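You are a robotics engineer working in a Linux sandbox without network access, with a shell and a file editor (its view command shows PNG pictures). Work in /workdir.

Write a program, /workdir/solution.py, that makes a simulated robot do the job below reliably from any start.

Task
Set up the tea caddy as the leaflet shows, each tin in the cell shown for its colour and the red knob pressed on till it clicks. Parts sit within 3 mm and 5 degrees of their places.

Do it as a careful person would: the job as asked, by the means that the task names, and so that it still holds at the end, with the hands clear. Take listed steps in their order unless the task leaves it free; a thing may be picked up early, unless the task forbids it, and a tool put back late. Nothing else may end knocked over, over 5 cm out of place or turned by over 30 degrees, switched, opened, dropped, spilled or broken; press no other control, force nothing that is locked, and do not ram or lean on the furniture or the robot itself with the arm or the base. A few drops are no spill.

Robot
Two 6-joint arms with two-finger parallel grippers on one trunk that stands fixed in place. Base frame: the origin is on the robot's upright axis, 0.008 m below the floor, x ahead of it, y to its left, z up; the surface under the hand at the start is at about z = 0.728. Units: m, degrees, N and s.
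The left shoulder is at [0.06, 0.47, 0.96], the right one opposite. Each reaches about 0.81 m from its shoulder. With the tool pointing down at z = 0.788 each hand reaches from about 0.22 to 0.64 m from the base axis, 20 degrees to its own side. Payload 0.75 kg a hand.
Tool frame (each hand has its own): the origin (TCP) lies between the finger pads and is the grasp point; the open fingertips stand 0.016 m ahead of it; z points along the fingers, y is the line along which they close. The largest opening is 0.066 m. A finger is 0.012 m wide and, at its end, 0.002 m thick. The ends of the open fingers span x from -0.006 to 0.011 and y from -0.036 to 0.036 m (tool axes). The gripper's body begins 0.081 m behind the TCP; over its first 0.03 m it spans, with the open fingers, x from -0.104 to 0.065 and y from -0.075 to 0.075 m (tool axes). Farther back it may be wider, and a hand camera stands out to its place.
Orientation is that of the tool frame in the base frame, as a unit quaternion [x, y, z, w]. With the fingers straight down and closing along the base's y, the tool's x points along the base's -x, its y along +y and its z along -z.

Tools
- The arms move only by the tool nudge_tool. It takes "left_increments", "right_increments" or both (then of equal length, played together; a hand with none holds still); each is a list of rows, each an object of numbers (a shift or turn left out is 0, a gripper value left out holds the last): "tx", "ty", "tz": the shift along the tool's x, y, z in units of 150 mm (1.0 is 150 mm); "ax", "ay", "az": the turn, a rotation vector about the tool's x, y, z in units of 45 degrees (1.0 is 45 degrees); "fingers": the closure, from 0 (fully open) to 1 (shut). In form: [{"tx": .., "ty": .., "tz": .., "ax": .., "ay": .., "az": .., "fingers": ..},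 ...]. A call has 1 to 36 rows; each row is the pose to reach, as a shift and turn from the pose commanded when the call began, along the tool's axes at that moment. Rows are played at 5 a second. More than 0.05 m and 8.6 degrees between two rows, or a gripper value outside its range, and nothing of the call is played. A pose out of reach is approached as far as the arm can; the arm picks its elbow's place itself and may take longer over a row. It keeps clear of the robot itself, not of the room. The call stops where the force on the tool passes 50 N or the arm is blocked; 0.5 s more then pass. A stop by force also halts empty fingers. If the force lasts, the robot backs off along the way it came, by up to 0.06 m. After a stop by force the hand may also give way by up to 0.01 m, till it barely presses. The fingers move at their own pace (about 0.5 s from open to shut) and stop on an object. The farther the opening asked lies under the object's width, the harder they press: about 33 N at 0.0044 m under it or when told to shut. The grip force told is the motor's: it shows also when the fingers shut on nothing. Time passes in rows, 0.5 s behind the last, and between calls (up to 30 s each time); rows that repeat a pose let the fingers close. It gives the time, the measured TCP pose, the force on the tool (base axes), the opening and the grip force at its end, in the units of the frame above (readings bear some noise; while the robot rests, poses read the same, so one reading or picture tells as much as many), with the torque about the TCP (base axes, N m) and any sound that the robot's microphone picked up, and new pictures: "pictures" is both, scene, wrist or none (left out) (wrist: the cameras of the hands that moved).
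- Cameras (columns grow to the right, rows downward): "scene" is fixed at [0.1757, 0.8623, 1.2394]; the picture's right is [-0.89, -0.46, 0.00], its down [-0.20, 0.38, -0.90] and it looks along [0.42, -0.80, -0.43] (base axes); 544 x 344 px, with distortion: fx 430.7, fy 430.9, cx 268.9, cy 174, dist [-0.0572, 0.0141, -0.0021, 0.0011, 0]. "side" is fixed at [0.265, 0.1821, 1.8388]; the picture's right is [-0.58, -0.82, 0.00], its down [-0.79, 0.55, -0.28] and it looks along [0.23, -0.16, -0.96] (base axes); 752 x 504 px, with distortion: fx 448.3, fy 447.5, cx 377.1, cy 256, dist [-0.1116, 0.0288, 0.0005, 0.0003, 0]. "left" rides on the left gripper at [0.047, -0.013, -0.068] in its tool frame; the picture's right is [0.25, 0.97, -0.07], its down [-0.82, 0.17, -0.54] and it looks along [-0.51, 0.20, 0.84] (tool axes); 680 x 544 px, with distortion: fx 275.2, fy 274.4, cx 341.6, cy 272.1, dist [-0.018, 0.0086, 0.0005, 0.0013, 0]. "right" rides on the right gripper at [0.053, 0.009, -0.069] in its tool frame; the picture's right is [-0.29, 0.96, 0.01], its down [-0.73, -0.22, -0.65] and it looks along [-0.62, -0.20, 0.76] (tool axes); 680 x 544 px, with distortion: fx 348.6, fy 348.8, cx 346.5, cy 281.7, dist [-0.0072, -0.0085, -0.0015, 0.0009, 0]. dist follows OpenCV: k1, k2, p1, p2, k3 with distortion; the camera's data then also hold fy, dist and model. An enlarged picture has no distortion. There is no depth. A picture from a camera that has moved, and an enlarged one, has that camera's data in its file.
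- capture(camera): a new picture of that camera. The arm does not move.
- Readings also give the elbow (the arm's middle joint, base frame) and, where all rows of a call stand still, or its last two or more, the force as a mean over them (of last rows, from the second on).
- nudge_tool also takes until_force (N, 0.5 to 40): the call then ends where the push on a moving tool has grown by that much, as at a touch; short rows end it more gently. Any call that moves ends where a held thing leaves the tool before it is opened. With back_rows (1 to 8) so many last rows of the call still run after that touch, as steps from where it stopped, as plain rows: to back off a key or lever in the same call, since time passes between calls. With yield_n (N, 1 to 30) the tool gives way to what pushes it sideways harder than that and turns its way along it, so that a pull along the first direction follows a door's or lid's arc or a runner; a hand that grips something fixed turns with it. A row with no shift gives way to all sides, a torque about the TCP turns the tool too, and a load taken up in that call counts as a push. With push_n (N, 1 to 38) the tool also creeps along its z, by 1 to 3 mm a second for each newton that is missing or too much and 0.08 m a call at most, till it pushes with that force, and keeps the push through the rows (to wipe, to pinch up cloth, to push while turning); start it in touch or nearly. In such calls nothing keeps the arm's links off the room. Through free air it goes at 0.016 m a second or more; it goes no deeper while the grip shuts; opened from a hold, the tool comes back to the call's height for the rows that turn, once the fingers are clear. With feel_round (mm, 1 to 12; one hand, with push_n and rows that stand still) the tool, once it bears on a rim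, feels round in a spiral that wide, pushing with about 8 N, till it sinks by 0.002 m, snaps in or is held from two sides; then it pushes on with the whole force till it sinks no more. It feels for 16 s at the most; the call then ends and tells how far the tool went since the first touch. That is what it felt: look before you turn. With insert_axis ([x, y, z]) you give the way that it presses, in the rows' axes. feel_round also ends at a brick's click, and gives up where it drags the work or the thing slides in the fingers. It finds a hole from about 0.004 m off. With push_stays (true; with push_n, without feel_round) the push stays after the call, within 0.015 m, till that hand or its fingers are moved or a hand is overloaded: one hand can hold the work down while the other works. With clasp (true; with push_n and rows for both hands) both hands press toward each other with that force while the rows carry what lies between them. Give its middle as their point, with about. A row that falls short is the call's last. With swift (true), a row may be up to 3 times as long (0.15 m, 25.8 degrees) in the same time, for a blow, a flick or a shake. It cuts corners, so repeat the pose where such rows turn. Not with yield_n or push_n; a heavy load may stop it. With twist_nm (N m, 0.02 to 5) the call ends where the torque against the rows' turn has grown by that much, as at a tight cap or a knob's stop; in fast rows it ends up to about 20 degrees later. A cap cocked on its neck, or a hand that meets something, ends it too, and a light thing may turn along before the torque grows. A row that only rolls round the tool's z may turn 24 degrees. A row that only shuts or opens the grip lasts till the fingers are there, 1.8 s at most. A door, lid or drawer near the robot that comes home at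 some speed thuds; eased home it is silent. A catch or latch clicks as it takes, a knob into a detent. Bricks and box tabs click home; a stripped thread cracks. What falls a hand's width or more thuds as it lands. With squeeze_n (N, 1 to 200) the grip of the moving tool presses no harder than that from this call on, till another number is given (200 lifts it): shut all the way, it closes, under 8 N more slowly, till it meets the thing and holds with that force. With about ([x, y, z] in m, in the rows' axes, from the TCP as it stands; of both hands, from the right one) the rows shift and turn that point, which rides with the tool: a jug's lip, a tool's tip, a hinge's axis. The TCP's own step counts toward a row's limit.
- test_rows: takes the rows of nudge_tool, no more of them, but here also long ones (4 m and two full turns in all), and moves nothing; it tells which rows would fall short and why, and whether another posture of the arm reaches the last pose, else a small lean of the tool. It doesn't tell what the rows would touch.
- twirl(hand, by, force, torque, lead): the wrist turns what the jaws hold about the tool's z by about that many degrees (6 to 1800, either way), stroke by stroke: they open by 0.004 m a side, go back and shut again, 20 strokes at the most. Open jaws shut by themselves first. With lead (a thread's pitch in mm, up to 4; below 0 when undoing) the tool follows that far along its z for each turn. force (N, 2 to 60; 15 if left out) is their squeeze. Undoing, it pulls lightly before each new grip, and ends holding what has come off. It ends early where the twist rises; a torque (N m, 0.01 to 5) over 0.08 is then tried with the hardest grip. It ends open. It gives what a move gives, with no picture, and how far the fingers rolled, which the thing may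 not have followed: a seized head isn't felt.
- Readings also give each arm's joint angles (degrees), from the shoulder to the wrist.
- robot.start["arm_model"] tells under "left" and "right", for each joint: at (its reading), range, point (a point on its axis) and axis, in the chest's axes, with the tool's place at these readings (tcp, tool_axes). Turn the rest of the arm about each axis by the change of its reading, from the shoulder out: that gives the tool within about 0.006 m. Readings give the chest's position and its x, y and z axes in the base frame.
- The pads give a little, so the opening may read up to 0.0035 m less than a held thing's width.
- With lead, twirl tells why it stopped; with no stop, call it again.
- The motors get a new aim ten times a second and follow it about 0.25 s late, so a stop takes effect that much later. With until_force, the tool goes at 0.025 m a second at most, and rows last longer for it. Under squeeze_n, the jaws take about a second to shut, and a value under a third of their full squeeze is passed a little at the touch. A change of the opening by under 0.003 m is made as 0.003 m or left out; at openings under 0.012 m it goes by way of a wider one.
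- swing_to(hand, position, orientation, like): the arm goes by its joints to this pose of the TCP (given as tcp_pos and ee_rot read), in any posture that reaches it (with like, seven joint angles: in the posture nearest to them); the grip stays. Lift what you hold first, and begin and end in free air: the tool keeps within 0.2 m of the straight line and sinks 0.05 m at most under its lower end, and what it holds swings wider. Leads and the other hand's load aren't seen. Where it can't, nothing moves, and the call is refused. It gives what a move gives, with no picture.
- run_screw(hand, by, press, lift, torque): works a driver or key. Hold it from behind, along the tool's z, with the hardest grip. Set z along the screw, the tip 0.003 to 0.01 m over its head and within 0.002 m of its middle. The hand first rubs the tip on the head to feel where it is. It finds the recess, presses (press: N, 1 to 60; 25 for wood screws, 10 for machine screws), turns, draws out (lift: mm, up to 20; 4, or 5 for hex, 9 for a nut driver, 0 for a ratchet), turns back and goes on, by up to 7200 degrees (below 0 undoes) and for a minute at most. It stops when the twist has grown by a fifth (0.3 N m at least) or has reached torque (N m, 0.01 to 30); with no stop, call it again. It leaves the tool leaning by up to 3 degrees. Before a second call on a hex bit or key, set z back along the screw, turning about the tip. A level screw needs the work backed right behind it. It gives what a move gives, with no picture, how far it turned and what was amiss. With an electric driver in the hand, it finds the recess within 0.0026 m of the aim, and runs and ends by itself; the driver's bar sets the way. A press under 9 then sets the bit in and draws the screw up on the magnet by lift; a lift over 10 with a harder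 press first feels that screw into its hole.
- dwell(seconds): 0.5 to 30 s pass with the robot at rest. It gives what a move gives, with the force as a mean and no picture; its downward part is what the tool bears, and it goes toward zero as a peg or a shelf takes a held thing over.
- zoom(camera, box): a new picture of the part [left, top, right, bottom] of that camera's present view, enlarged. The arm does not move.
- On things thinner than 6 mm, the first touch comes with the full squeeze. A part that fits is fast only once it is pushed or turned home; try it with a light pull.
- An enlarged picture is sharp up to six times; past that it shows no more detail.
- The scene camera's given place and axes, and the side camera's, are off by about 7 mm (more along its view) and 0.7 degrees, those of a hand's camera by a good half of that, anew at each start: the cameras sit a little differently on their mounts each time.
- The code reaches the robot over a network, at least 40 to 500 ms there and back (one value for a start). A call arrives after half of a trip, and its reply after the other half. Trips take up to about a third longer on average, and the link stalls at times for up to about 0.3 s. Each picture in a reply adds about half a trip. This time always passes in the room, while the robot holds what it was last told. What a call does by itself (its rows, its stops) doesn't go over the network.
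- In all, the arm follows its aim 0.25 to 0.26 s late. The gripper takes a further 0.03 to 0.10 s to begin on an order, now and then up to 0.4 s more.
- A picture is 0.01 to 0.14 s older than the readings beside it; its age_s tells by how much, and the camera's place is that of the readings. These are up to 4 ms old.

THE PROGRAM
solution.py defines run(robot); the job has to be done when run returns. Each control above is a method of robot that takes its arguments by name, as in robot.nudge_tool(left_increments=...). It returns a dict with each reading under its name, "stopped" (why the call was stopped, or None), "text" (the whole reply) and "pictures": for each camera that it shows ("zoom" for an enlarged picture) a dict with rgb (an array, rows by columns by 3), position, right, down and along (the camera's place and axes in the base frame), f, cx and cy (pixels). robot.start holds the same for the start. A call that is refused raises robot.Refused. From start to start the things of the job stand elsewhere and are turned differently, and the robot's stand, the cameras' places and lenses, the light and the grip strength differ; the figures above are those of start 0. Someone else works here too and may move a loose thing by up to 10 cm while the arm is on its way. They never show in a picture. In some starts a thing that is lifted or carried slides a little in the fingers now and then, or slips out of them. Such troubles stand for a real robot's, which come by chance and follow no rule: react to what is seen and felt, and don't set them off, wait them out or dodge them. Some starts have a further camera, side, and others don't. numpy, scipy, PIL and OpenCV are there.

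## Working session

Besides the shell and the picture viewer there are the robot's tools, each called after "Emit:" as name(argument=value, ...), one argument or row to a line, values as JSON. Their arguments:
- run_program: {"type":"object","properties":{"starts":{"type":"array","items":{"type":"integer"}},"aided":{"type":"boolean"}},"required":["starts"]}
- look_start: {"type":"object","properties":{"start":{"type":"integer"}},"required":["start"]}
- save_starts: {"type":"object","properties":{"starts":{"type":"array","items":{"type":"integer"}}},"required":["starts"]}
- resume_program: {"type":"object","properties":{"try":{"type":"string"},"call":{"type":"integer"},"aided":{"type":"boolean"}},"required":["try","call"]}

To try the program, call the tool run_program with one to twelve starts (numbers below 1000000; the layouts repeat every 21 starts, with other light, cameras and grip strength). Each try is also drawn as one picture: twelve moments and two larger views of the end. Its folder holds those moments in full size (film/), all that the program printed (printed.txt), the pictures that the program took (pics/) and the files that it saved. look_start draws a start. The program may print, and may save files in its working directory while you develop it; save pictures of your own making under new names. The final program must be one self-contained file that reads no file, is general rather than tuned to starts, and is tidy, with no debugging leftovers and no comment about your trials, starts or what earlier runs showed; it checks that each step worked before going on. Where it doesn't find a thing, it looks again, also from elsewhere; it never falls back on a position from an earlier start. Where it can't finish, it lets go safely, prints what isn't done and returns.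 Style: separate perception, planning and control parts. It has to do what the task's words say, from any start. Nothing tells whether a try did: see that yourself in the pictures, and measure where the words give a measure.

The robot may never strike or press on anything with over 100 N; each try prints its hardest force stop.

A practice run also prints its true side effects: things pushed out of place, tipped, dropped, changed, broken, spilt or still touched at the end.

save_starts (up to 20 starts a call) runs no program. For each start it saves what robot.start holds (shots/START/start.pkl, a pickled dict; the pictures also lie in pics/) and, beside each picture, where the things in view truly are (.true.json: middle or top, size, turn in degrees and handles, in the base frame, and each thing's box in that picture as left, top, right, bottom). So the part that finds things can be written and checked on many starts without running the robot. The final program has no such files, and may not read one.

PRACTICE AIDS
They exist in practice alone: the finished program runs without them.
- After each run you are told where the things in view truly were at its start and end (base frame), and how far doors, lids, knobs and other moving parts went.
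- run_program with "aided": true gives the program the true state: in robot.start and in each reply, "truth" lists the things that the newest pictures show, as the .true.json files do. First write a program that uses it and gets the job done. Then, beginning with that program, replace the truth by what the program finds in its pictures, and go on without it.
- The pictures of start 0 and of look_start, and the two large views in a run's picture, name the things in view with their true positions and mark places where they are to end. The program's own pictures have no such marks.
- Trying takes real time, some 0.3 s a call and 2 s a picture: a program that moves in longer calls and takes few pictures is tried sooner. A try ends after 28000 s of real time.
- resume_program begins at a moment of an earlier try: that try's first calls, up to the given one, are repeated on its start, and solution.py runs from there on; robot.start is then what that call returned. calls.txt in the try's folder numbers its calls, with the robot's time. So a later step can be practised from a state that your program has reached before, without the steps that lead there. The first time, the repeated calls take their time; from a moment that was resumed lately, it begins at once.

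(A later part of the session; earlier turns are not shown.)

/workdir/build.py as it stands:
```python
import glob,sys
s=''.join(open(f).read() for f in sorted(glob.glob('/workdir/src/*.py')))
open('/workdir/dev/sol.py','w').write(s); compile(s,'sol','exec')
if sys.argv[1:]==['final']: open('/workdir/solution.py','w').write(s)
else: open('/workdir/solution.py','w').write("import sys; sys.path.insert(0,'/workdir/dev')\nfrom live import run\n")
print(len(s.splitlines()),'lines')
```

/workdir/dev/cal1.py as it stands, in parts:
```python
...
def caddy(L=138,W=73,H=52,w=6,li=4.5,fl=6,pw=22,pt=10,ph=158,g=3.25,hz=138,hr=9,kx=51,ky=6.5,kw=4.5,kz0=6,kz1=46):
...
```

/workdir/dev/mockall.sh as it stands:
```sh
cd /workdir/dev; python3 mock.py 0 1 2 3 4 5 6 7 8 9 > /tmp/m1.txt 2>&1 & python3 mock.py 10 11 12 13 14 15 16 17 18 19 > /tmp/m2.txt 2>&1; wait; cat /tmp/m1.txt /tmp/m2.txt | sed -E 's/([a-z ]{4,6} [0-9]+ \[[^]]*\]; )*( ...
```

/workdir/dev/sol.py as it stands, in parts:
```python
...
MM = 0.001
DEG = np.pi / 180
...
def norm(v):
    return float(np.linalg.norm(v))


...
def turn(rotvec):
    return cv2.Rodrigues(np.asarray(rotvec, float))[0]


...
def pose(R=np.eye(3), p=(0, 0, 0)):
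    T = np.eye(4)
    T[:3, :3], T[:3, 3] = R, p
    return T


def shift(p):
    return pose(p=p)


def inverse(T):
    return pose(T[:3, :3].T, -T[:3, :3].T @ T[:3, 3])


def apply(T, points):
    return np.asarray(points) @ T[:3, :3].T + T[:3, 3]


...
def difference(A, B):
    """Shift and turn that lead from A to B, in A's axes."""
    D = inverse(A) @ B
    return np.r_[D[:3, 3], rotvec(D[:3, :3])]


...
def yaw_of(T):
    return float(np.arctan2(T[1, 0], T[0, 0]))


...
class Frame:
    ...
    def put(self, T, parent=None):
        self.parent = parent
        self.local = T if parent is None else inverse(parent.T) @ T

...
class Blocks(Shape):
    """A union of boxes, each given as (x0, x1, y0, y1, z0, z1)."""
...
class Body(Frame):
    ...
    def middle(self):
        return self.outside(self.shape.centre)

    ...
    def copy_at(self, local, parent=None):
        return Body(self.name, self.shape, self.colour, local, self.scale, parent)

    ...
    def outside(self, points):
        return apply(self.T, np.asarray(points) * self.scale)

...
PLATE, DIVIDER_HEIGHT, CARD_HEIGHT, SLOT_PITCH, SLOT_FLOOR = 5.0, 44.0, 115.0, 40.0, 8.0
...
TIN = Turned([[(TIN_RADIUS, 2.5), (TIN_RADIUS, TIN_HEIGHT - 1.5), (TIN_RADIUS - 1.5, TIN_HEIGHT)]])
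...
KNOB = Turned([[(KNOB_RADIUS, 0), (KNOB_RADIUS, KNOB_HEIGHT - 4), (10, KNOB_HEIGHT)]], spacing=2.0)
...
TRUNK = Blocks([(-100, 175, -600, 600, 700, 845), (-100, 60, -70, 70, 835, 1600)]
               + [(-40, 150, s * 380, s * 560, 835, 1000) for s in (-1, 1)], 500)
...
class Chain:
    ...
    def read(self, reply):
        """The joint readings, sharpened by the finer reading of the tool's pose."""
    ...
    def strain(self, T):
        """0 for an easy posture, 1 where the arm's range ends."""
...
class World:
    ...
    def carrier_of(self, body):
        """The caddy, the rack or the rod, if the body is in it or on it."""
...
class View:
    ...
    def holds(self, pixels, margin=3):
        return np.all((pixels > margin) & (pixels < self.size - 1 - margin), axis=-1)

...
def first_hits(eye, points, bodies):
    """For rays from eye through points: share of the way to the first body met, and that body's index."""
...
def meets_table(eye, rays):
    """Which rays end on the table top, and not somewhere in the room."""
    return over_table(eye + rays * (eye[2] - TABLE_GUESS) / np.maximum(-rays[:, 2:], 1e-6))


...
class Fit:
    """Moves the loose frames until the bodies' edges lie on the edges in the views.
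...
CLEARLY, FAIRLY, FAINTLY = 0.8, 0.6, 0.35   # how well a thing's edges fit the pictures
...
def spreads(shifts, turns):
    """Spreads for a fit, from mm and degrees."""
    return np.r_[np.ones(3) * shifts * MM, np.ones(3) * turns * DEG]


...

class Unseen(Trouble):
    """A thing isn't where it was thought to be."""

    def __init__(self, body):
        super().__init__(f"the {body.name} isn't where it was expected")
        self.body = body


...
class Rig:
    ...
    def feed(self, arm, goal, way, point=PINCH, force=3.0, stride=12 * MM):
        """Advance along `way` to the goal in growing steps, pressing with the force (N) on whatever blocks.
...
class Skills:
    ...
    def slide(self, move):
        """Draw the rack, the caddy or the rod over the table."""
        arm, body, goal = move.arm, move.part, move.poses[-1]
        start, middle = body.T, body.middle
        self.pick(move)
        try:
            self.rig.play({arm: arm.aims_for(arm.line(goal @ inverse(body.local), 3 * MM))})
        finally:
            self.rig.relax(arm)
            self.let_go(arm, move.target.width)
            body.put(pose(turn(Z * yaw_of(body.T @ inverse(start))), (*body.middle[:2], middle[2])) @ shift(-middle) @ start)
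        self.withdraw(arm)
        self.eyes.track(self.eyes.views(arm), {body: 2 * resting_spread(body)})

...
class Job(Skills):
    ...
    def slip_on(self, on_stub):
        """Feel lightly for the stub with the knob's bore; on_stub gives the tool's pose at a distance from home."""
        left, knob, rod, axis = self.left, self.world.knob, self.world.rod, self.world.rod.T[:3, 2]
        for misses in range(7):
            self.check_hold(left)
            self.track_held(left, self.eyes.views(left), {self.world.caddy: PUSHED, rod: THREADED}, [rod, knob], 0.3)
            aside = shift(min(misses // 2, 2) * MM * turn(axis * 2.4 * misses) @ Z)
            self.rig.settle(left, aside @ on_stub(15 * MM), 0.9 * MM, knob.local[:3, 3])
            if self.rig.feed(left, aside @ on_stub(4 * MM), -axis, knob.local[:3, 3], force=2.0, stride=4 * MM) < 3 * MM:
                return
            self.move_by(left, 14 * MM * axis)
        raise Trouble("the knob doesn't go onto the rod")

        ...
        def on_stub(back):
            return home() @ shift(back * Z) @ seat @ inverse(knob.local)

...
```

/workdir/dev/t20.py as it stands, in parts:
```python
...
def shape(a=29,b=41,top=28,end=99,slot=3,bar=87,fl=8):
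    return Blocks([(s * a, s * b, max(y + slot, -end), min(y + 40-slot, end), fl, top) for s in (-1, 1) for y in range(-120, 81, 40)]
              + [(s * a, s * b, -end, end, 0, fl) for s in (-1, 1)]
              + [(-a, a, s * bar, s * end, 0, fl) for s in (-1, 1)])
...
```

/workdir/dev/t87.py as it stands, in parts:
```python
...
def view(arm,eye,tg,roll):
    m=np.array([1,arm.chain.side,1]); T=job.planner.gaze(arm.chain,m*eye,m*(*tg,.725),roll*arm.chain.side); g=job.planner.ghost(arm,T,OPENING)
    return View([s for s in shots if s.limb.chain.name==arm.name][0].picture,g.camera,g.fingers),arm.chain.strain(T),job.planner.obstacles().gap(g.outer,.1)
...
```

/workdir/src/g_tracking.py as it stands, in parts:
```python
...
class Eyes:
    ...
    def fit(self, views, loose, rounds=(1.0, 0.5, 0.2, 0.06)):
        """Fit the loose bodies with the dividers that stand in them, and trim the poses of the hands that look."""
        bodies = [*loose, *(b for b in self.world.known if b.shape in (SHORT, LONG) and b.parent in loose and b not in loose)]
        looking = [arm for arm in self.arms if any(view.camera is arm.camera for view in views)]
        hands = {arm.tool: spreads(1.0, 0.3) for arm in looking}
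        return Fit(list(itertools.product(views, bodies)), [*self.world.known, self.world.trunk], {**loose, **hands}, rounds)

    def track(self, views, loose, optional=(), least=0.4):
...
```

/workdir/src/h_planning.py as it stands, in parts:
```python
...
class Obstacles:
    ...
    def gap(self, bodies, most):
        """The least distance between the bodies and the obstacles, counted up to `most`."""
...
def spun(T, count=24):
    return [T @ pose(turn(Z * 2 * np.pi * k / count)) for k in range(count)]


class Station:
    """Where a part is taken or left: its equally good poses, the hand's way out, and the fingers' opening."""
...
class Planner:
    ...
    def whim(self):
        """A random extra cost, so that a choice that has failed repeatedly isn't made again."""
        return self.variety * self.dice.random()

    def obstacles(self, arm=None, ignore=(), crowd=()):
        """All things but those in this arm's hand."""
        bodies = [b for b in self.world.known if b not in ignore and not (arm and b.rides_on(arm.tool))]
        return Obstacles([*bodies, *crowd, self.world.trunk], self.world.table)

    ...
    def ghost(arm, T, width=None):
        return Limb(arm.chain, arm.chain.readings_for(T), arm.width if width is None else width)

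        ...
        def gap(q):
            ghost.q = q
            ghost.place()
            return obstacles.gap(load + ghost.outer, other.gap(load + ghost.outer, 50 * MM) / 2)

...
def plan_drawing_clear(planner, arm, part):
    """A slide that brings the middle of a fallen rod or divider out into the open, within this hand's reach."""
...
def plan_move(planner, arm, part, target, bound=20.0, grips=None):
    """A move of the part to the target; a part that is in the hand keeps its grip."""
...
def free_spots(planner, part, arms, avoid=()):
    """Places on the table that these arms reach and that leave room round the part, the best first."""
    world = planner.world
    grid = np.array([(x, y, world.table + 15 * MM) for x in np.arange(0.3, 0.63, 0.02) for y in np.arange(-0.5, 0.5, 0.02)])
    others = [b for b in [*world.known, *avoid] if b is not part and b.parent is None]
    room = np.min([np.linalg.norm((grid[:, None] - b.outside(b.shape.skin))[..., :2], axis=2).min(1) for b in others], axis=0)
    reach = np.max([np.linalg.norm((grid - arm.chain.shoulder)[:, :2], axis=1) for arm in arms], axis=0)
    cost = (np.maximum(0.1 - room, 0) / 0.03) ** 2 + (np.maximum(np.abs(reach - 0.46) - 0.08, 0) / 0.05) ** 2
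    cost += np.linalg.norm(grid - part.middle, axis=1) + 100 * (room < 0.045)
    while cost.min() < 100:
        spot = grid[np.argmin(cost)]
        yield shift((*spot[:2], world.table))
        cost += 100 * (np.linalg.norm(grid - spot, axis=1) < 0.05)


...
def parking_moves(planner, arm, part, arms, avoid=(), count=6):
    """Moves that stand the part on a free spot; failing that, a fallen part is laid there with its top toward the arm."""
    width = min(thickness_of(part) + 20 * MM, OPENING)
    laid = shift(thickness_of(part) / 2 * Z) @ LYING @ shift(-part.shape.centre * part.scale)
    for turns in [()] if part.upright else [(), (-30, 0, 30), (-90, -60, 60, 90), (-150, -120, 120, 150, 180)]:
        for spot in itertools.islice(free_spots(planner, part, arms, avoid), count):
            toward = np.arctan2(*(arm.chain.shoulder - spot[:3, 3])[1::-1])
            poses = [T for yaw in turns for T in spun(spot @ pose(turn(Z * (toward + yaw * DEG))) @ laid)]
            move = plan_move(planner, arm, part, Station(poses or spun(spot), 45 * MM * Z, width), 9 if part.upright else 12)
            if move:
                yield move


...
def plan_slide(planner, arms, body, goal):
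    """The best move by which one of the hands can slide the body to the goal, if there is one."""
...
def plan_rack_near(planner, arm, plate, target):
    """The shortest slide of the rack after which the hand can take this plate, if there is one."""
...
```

```bash
cd /workdir && sed -n '42,44p' src/c_parts.py; sed -n '155,162p' src/e_vision.py; sed -n '140p;180,181p;326,328p' src/f_finding.py; sed -n '223,225p;315,316p;326,329p;297,299p;493,495p' src/h_planning.py; grep -n '^# ===' -A1 src/*.py | grep -v '====' | grep -v '^--'
```

```text
RACK = Blocks([(s * 29, s * 41, max(y + 3, -100), min(y + 37, 100), SLOT_FLOOR, 28) for s in (-1, 1) for y in range(-120, 81, 40)]
              + [(s * 29, s * 41, -100, 100, 0, SLOT_FLOOR) for s in (-1, 1)]
              + [(-29, 29, s * 88.5, s * 100, 0, SLOT_FLOOR) for s in (-1, 1)])
class Fit:
    """Moves the loose frames until the bodies' edges lie on the edges in the views.

    sights are pairs of a view and a body. loose maps a frame to how far it may be off: six spreads (shift, turn, in its own axes)
    or a matrix whose columns are independent twists.
    """

    def __init__(self, sights, scene, loose, rounds=(1.0, 0.35, 0.08)):
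        return [np.float32((likeness - 0.4) * ((depth > norm(point - view.camera.p)) | (depth > 0.1) & (likeness > 0.4)))
        fit = Fit(list(itertools.product(self.views, group)), [b for b in self.world.things if not b.lost or b in group],
                  {body: spread_about(body, shift(body.middle), spread)}, (1, 0.6, 0.3, 0.1))
        return np.array([sum(np.roll(maps[plate.shape][k], -np.round((T @ slot)[:2, 3] / search.STEP).astype(int), (0, 1))
                             for plate, slot in zip(plates, order)) for k, T in enumerate(stances)])

            places.append((((50 * MM - gap) / (20 * MM)) ** 2 + 20 * (gap < 8 * MM) + len(near) + ((y - 0.02) / 0.04) ** 2
                           + ((x - 0.29) / 0.04) ** 2 + abs(yaw + 90) / 20, ghost.T))
    return min(places, key=lambda place: place[0], default=(0, caddy.T))[1]
    return [((lean / 35) ** 2 + 0.3 * (azimuth % 180 == 0), pinch(np.array([x, 0, 118 * MM * caddy.scale]), azimuth, lean))
            for azimuth in (0, 90, 180, 270) for lean in range(-70, 71, 7)]

             pinch(np.array([x * MM, 0, top - depth * MM]), azimuth, lean))
            for aside, depth, cost in places for x in sorted({-aside, aside}) for azimuth in (0, 180) for lean in range(-56, 57, 8)]
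    return [(x / 40 + (lean / 30) ** 2, pose(turn(face * X * np.pi / 2), (plate.shape.centre + end * x * MM * X) * plate.scale)
             @ pinch(np.zeros(3), azimuth, lean))
            for x, end, face, azimuth, lean in itertools.product(places, (-1, 1), (-1, 1), (0, 180), range(-48, 49, 8))]

    return [((lean / 35) ** 2 + norm((point - body.middle)[:2]) / 0.04, inverse(body.T) @ pinch(point, azimuth + half, lean))
            for point, azimuth in holds for half in (0, 180) for lean in range(-64, 65, 8)]

src/a_geometry.py-29-# Geometry
src/a_geometry.py-31-
src/b_shapes.py-4-# Shapes of the parts (mm, at nominal size; the common scale is measured)
src/b_shapes.py-6-
src/d_kinematics.py-4-# The arms as the program knows them
src/d_kinematics.py-6-
src/e_vision.py-4-# Perception: pictures, and fitting the shapes' edges to them
src/e_vision.py-6-
src/h_planning.py-4-# Planning: grips, viewpoints and routes that keep clear of everything
src/h_planning.py-6-
src/i_control.py-4-# Control: moving soft joints that have friction
src/i_control.py-6-
src/j_skills.py-4-# Skills: looking, taking and leaving, each checked as it goes
src/j_skills.py-6-
src/k_job.py-4-# The job
src/k_job.py-6-
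```

```bash
cd /workdir && cat > dev/wrap2.py <<'EOF'
import ast,glob,io,tokenize,os
LIM=120
MAN={
('c_parts',42):'''RACK = Blocks([(s * 29, s * 41, max(y + 3, -100), min(y + 37, 100), SLOT_FLOOR, 28)
               for s in (-1, 1) for y in range(-120, 81, 40)]''',
('e_vision',227):'''        """How many outline samples (or inner ones too) found their edge, and their share in the weakest direction."""''',
('e_vision',158):'''    sights are pairs of a view and a body. loose maps a frame to how far it may be off: six spreads''',
('e_vision',159):'''    (shift, turn, in its own axes) or a matrix whose columns are independent twists.''',
('e_vision',104):'''        unforeseen = (np.array([b.shape is TRUNK for b in scene] + [False, True])[behind]
                      & ~meets_table(eye, points - eye))''',
('f_finding',326):'''        return np.array([sum(np.roll(maps[plate.shape][k],
                                     -np.round((T @ slot)[:2, 3] / search.STEP).astype(int), (0, 1))''',
('f_finding',266):'''        if (facing > 0.25 and view.holds(pixels).all()
                and first_hits(view.camera.p, np.vstack(points), scene + view.masks)[0].min() > 1):''',
('f_finding',238):'''            if (most > (CLEARLY if body.shape in (TIN, KNOB) else 1.5 * CLEARLY)
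                    and not self.world.carrier_of(body.copy_at(best))):''',
('f_finding',209):'''        """Batches of poses, their spreads and the lead that they need: on the table, then in a seat or anywhere."""''',
('f_finding',152):'''            scores = (cv2.matchTemplate(silhouette, gain, cv2.TM_CCORR) if reach
                      else (silhouette * gain).sum(keepdims=True))''',
('f_finding',140):'''        return [np.float32((likeness - 0.4)
                           * ((depth > norm(point - view.camera.p)) | (depth > 0.1) & (likeness > 0.4)))''',
('f_finding',35):'''    bare = ((np.abs(spots[:, :2] - (0.48, 0)) < (0.25, 0.55)).all(1)
            & (first_hits(eye, spots, world.known + view.masks)[1] < 0))''',
('g_tracking',63):'''            if (body.parent
                    and np.abs(apply(local, body.shape.vertices) - apply(body.local, body.shape.vertices)).max() > 2 * MM):''',
('g_tracking',41):'''        return Fit(list(itertools.product(views, bodies)), [*self.world.known, self.world.trunk],
                   {**loose, **hands}, rounds)''',
('h_planning',444):'''            move = plan_move(planner, arm, part, Station(poses or spun(spot), 45 * MM * Z, width),
                             9 if part.upright else 12)''',
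('h_planning',437):'''    """Moves that stand the part on a free spot; failing that, a fallen part is laid there, its top toward the arm."""''',
('h_planning',431):'''        if (arm.chain.strain(goal) < 1
                and obstacles.gap([part.copy_at(way @ part.T), *planner.ghost(arm, goal).outer], 6 * MM) > 5 * MM):''',
('h_planning',414):'''    room = np.min([np.linalg.norm((grid[:, None] - b.outside(b.shape.skin))[..., :2], axis=2).min(1)
                   for b in others], axis=0)''',
('h_planning',412):'''    grid = np.array([(x, y, world.table + 15 * MM)
                     for x in np.arange(0.3, 0.63, 0.02) for y in np.arange(-0.5, 0.5, 0.02)])''',
('h_planning',399):'''        T = (pose(turn(Z * yaw * DEG) @ turn(X * roll * DEG), (0.45, 0, planner.world.table + rise))
             @ shift(-plate.shape.centre))''',
('h_planning',316):'''            for aside, depth, cost in places for x in sorted({-aside, aside})
            for azimuth in (0, 180) for lean in range(-56, 57, 8)]''',
('h_planning',265):'''    for _, goal in (sorted(options, key=lambda option: option[0])
                    if plan_slide(planner, planner.arms, body, body.T) else ()):''',
('h_planning',223):'''            places.append((((50 * MM - gap) / (20 * MM)) ** 2 + 20 * (gap < 8 * MM) + len(near)''',
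('h_planning',224):'''                           + ((y - 0.02) / 0.04) ** 2 + ((x - 0.29) / 0.04) ** 2 + abs(yaw + 90) / 20, ghost.T))''',
('h_planning',192):'''            cost = (4 * np.mean(first_hits(eye, points, things)[0] < 1)
                    + abs(rise) / 24 + 2 * (far - 1) + 2 * self.whim())''',
('h_planning',167):'''            if (gap < 45 * MM and gain > 0 and arm.chain.strain(goal) < 1
                    and obstacles.gap(sum(ghosts, []), 10 * MM) > room):''',
('j_skills',272):'''            body.put(pose(turn(Z * yaw_of(body.T @ inverse(start))), (*body.middle[:2], middle[2]))
                     @ shift(-middle) @ start)''',
('k_job',452):'''        """Before work on a part the caddy is near, and the hands hold nothing else, nor by a grip that failed."""''',
('k_job',376):'''            if self.rig.feed(left, aside @ on_stub(4 * MM), -axis, knob.local[:3, 3],
                             force=2.0, stride=4 * MM) < 3 * MM:''',
('k_job',327):'''            drawing = (not self.right.held and world.rod_to_go is None
                       and plan_drawing_clear(self.planner, self.right, rod))''',
('k_job',151):'''        drawing = (not move and plate.parent is rack and plate.upright
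                   and plan_rack_near(self.planner, arm, plate, target))''',
('k_job',109):'''        """Aim the other hand's camera at the focus points, clear of the move and across the moving camera's view."""''',
('k_job',78):'''            return (self.bench is not None
                    and np.all(np.abs(difference(self.bench, caddy.T)) < spreads((20, 20, 6), (3, 3, 9))))''',
}
def strip(src):
    t=ast.parse(src)
    for n in ast.walk(t):
        if isinstance(n,(ast.FunctionDef,ast.ClassDef,ast.Module)) and n.body and isinstance(n.body[0],ast.Expr) and isinstance(n.body[0].value,ast.Constant):
            n.body[0].value.value=''
    return ast.dump(t)
def wrap(path):
    name=os.path.basename(path)[:-3]
    src=open(path).read(); lines=src.split('\n')
    toks=list(tokenize.generate_tokens(io.StringIO(src).readline))
    stack=[]; cands={}
    for k,t in enumerate(toks):
        r,c=t.start
        if t.type==tokenize.OP and t.string in ')]}': stack.pop()
        if len(lines[r-1] if r<=len(lines) else '')>LIM and stack and toks[k-1].start[0]==r:
            prev=toks[k-1].string
            kind={'for':0,'if':0.5,'and':1,'or':1}.get(t.string) if t.type==tokenize.NAME else None
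            if kind is None and prev==',' and t.type not in (tokenize.NL,): kind=1.5
            if kind is not None:
                a,b=lines[r-1][:c].rstrip(),' '*stack[-1]+lines[r-1][c:]
                if len(a)<=LIM and len(b)<=LIM: cands.setdefault(r,[]).append((len(stack)*2+kind-c/1000,a,b))
        if t.type==tokenize.OP and t.string in '([{': stack.append(c+1)
    for r in range(len(lines),0,-1):
        if (name,r) in MAN: lines[r-1]=MAN[name,r]
        elif len(lines[r-1])>LIM:
            _,a,b=min(cands[r]); lines[r-1]=a+'\n'+b
    new='\n'.join(lines)
    assert strip(new)==strip(src),path
    open(path,'w').write(new)
for p in sorted(glob.glob('src/*.py')): wrap(p)
EOF
python3 dev/wrap2.py && awk 'length>120 {print FILENAME": "FNR": "$0}' src/*.py; sed -n 55,72p src/g_tracking.py
```

```text
src/g_tracking.py: 66:                     and np.abs(apply(local, body.shape.vertices) - apply(body.local, body.shape.vertices)).max() > 2 * MM):
            fit, wide = trial(3)
            better = shares.min() < least or wide.sum() > shares.sum() + 0.1 or fit.evidence() > 1.15 * best.evidence()
            if better and wide.min() >= least:
                best, shares = fit, wide
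        if shares.min() < least:
            raise Unseen(needed[shares.argmin()])
        best.redo()
        for arm in self.arms:
            arm.adopt_trim()
        for body, local in expected.items():
            if (body.parent
                    and np.abs(apply(local, body.shape.vertices) - apply(body.local, body.shape.vertices)).max() > 2 * MM):
                self.prefer(views, body, local, 0.25 * loose[body])

    def evidence_for(self, views, part, local, spread, rounds=(1, 0.4)):
        """How well the part fits the views from this pose on, and the pose that it ends in."""
        before, part.local = part.local, local
        fit = Fit([(view, part) for view in views], [*self.world.known, self.world.trunk], {part: spread(part)}, rounds)
```

```bash
cd /workdir && python3 - <<'EOF'
p='src/g_tracking.py'; s=open(p).read()
old='''            if (body.parent
                    and np.abs(apply(local, body.shape.vertices) - apply(body.local, body.shape.vertices)).max() > 2 * MM):
'''
new='''            vertices = body.shape.vertices
            if body.parent and np.abs(apply(local, vertices) - apply(body.local, vertices)).max() > 2 * MM:
'''
assert s.count(old)==1; s=s.replace(old,new)
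bar='# '+'='*77+'\n'
def banner(text): return '\n\n'+bar+'# '+text+'\n'+bar+'\n'
assert s.startswith('\n\nclass Unseen')
s=banner('Perception: following things that are known, held or have slipped')+s[2:]
open(p,'w').write(s)
for f,t in (('f_finding','Perception: finding the things, and reading the leaflet'),('g_calibration','Perception: calibrating the hand cameras and the joints'),('d_world','The table as the program knows it')):
    p=f'src/{f}.py'; s=open(p).read(); assert s.startswith('\n\n') and not s[2:].startswith('# ==')
    open(p,'w').write(banner(t)+s[2:])
p='src/a_geometry.py'; s=open(p).read()
doc='''"""Set up the tea caddy as its leaflet shows.

The hand cameras survey the table, calibrate themselves and the joints, and read the tins' places from the leaflet.
The caddy is carried to where both hands reach it from above. Then, in the leaflet's order, the short dividers, the
long divider, the card, the back row of tins and the front row go in, the rod is threaded through the posts, and the
knob is pressed on until it clicks. Each part is looked at before it is taken, in the hand, and after it is let go;
what has been moved or dropped is searched for and taken up again.

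The file runs from models (geometry, shapes, arms, table) through perception, planning and control to the skills
and the job that combine them. Poses are 4 x 4 matrices in metres, in the base frame unless said otherwise.
"""

'''
open(p,'w').write(doc+s)
EOF
sed -n '1,200p' src/d_world.py | head -20; grep -n "vertices" src/b_shapes.py | head; python3 build.py && bash dev/mockall.sh; cp bak/solution_036.py solution.py; python3 -m pyflakes dev/sol.py 2>&1 | head
```

```text
# =============================================================================
# The table as the program knows it
# =============================================================================

class World:
    """What is known of the things on the table. They count as lost until they have been found."""

    def __init__(self):
        self.things, self.table, self.scale = [], TABLE_GUESS, 1.0
        self.trunk = Body("trunk", TRUNK, "grey", pose())
        self.caddy, self.rack = self._add("caddy", CADDY, "oak"), self._add("rack", RACK, "grey")
        self.shorts = [self._add("short divider", SHORT, "birch") for _ in range(3)]
        self.long, self.card = self._add("long divider", LONG, "birch"), self._add("card", CARD, "blue")
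        self.plates = [*self.shorts, self.long, self.card]
        for plate in self.plates:
            plate.parent = self.rack
        self.rod, self.rest = self._add("rod", ROD, "oak"), self._add("rod's rest", REST, "grey")
        self.tins = {colour: self._add(colour + " tin", TIN, colour) for colour in TIN_COLOURS}
25:def skin_points(vertices, spacing=12 * MM):
27:    pairs = {tuple(sorted(pair)) for face in ConvexHull(vertices).simplices for pair in itertools.combinations(face, 2)}
28:    points = np.vstack([np.linspace(vertices[a], vertices[b], int(2 * norm(vertices[a] - vertices[b]) / spacing) + 2)
30:    points = points[np.argsort(-np.linalg.norm((points - vertices.mean(0)) / np.ptp(vertices, axis=0), axis=1))]
31:    return np.vstack([vertices, points[np.unique(points // spacing, axis=0, return_index=True)[1]]])
45:        self.vertices = np.vstack(self.solids)
46:        self.centre = (self.vertices.min(0) + self.vertices.max(0)) / 2
47:        self.radius = np.linalg.norm(self.vertices - self.centre, axis=1).max()
49:        cloud = np.random.default_rng(0).uniform(self.vertices.min(0), self.vertices.max(0), (300, 3))
153:        return self.outside(self.shape.vertices)[:, 2].min()
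3133 lines
## 0 l 47 lean 21 r 21 lean 0 DONE 367 sim 824s calls 367 cpu 20s
## 1 l 38 lean 14 r 17 lean 0 DONE 408 sim 917s calls 408 cpu 21s
## 2 l 46 lean 21 r 22 lean 0 DONE 391 sim 863s calls 391 cpu 21s
## 3 l 24 lean 14 r 19 lean 0 DONE 394 sim 843s calls 394 cpu 24s
## 4 l 25 lean 0 r 23 lean 0 DONE 396 sim 850s calls 396 cpu 19s
## 5 l 52 lean 28 r 26 lean 0 DONE 401 sim 855s calls 401 cpu 20s
## 6 l 42 lean 21 r 25 lean 0 DONE 413 sim 890s calls 413 cpu 23s
## 7 l 26 lean 21 r 25 lean 10 DONE 399 sim 871s calls 399 cpu 24s
## 8 l 45 lean 28 r 22 lean 0 DONE 404 sim 857s calls 404 cpu 20s
## 9 l 18 lean 7 r 26 lean 0 DONE 392 sim 850s calls 392 cpu 21s
## 10 l 34 lean 21 r 25 lean 0 DONE 387 sim 814s calls 387 cpu 21s
## 11 l 34 lean 14 r 30 lean 0 DONE 401 sim 856s calls 401 cpu 20s
## 12 l 45 lean 21 r 18 lean 0 DONE 389 sim 829s calls 389 cpu 20s
## 13 l 41 lean 28 r 23 lean 0 DONE 403 sim 863s calls 403 cpu 21s
## 14 l 22 lean 7 r 26 lean 0 DONE 389 sim 825s calls 389 cpu 21s
## 15 l 41 lean 21 r 23 lean 0 DONE 386 sim 841s calls 386 cpu 21s
## 16 l 34 lean 21 r 20 lean 0 DONE 392 sim 831s calls 392 cpu 21s
## 17 9  caddy unseen. take<pick<slide<bring_caddy<prep| GAVE UP sim 23s calls 12 cpu 3s
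## 18 l 35 lean 21 r 24 lean 0 DONE 398 sim 853s calls 398 cpu 22s
## 19 l 24 lean 7 r 26 lean 0 DONE 388 sim 820s calls 388 cpu 23s
python3.13: No module named pyflakes
```

```bash
cd /workdir && cp -r src bak/17 && python3 build.py final && cp solution.py bak/solution_047.py && grep -n "open(\|sys.path\|pickle\|imwrite\|print(" solution.py
```

```text
3133 lines
3098:                print(f"Trouble: {trouble}.")
3126:            print("The caddy is set up, and the knob has clicked.")
3129:            print(f"Stopped because {trouble}. Not done: {', '.join(name for name, _, _ in steps)}.")
```

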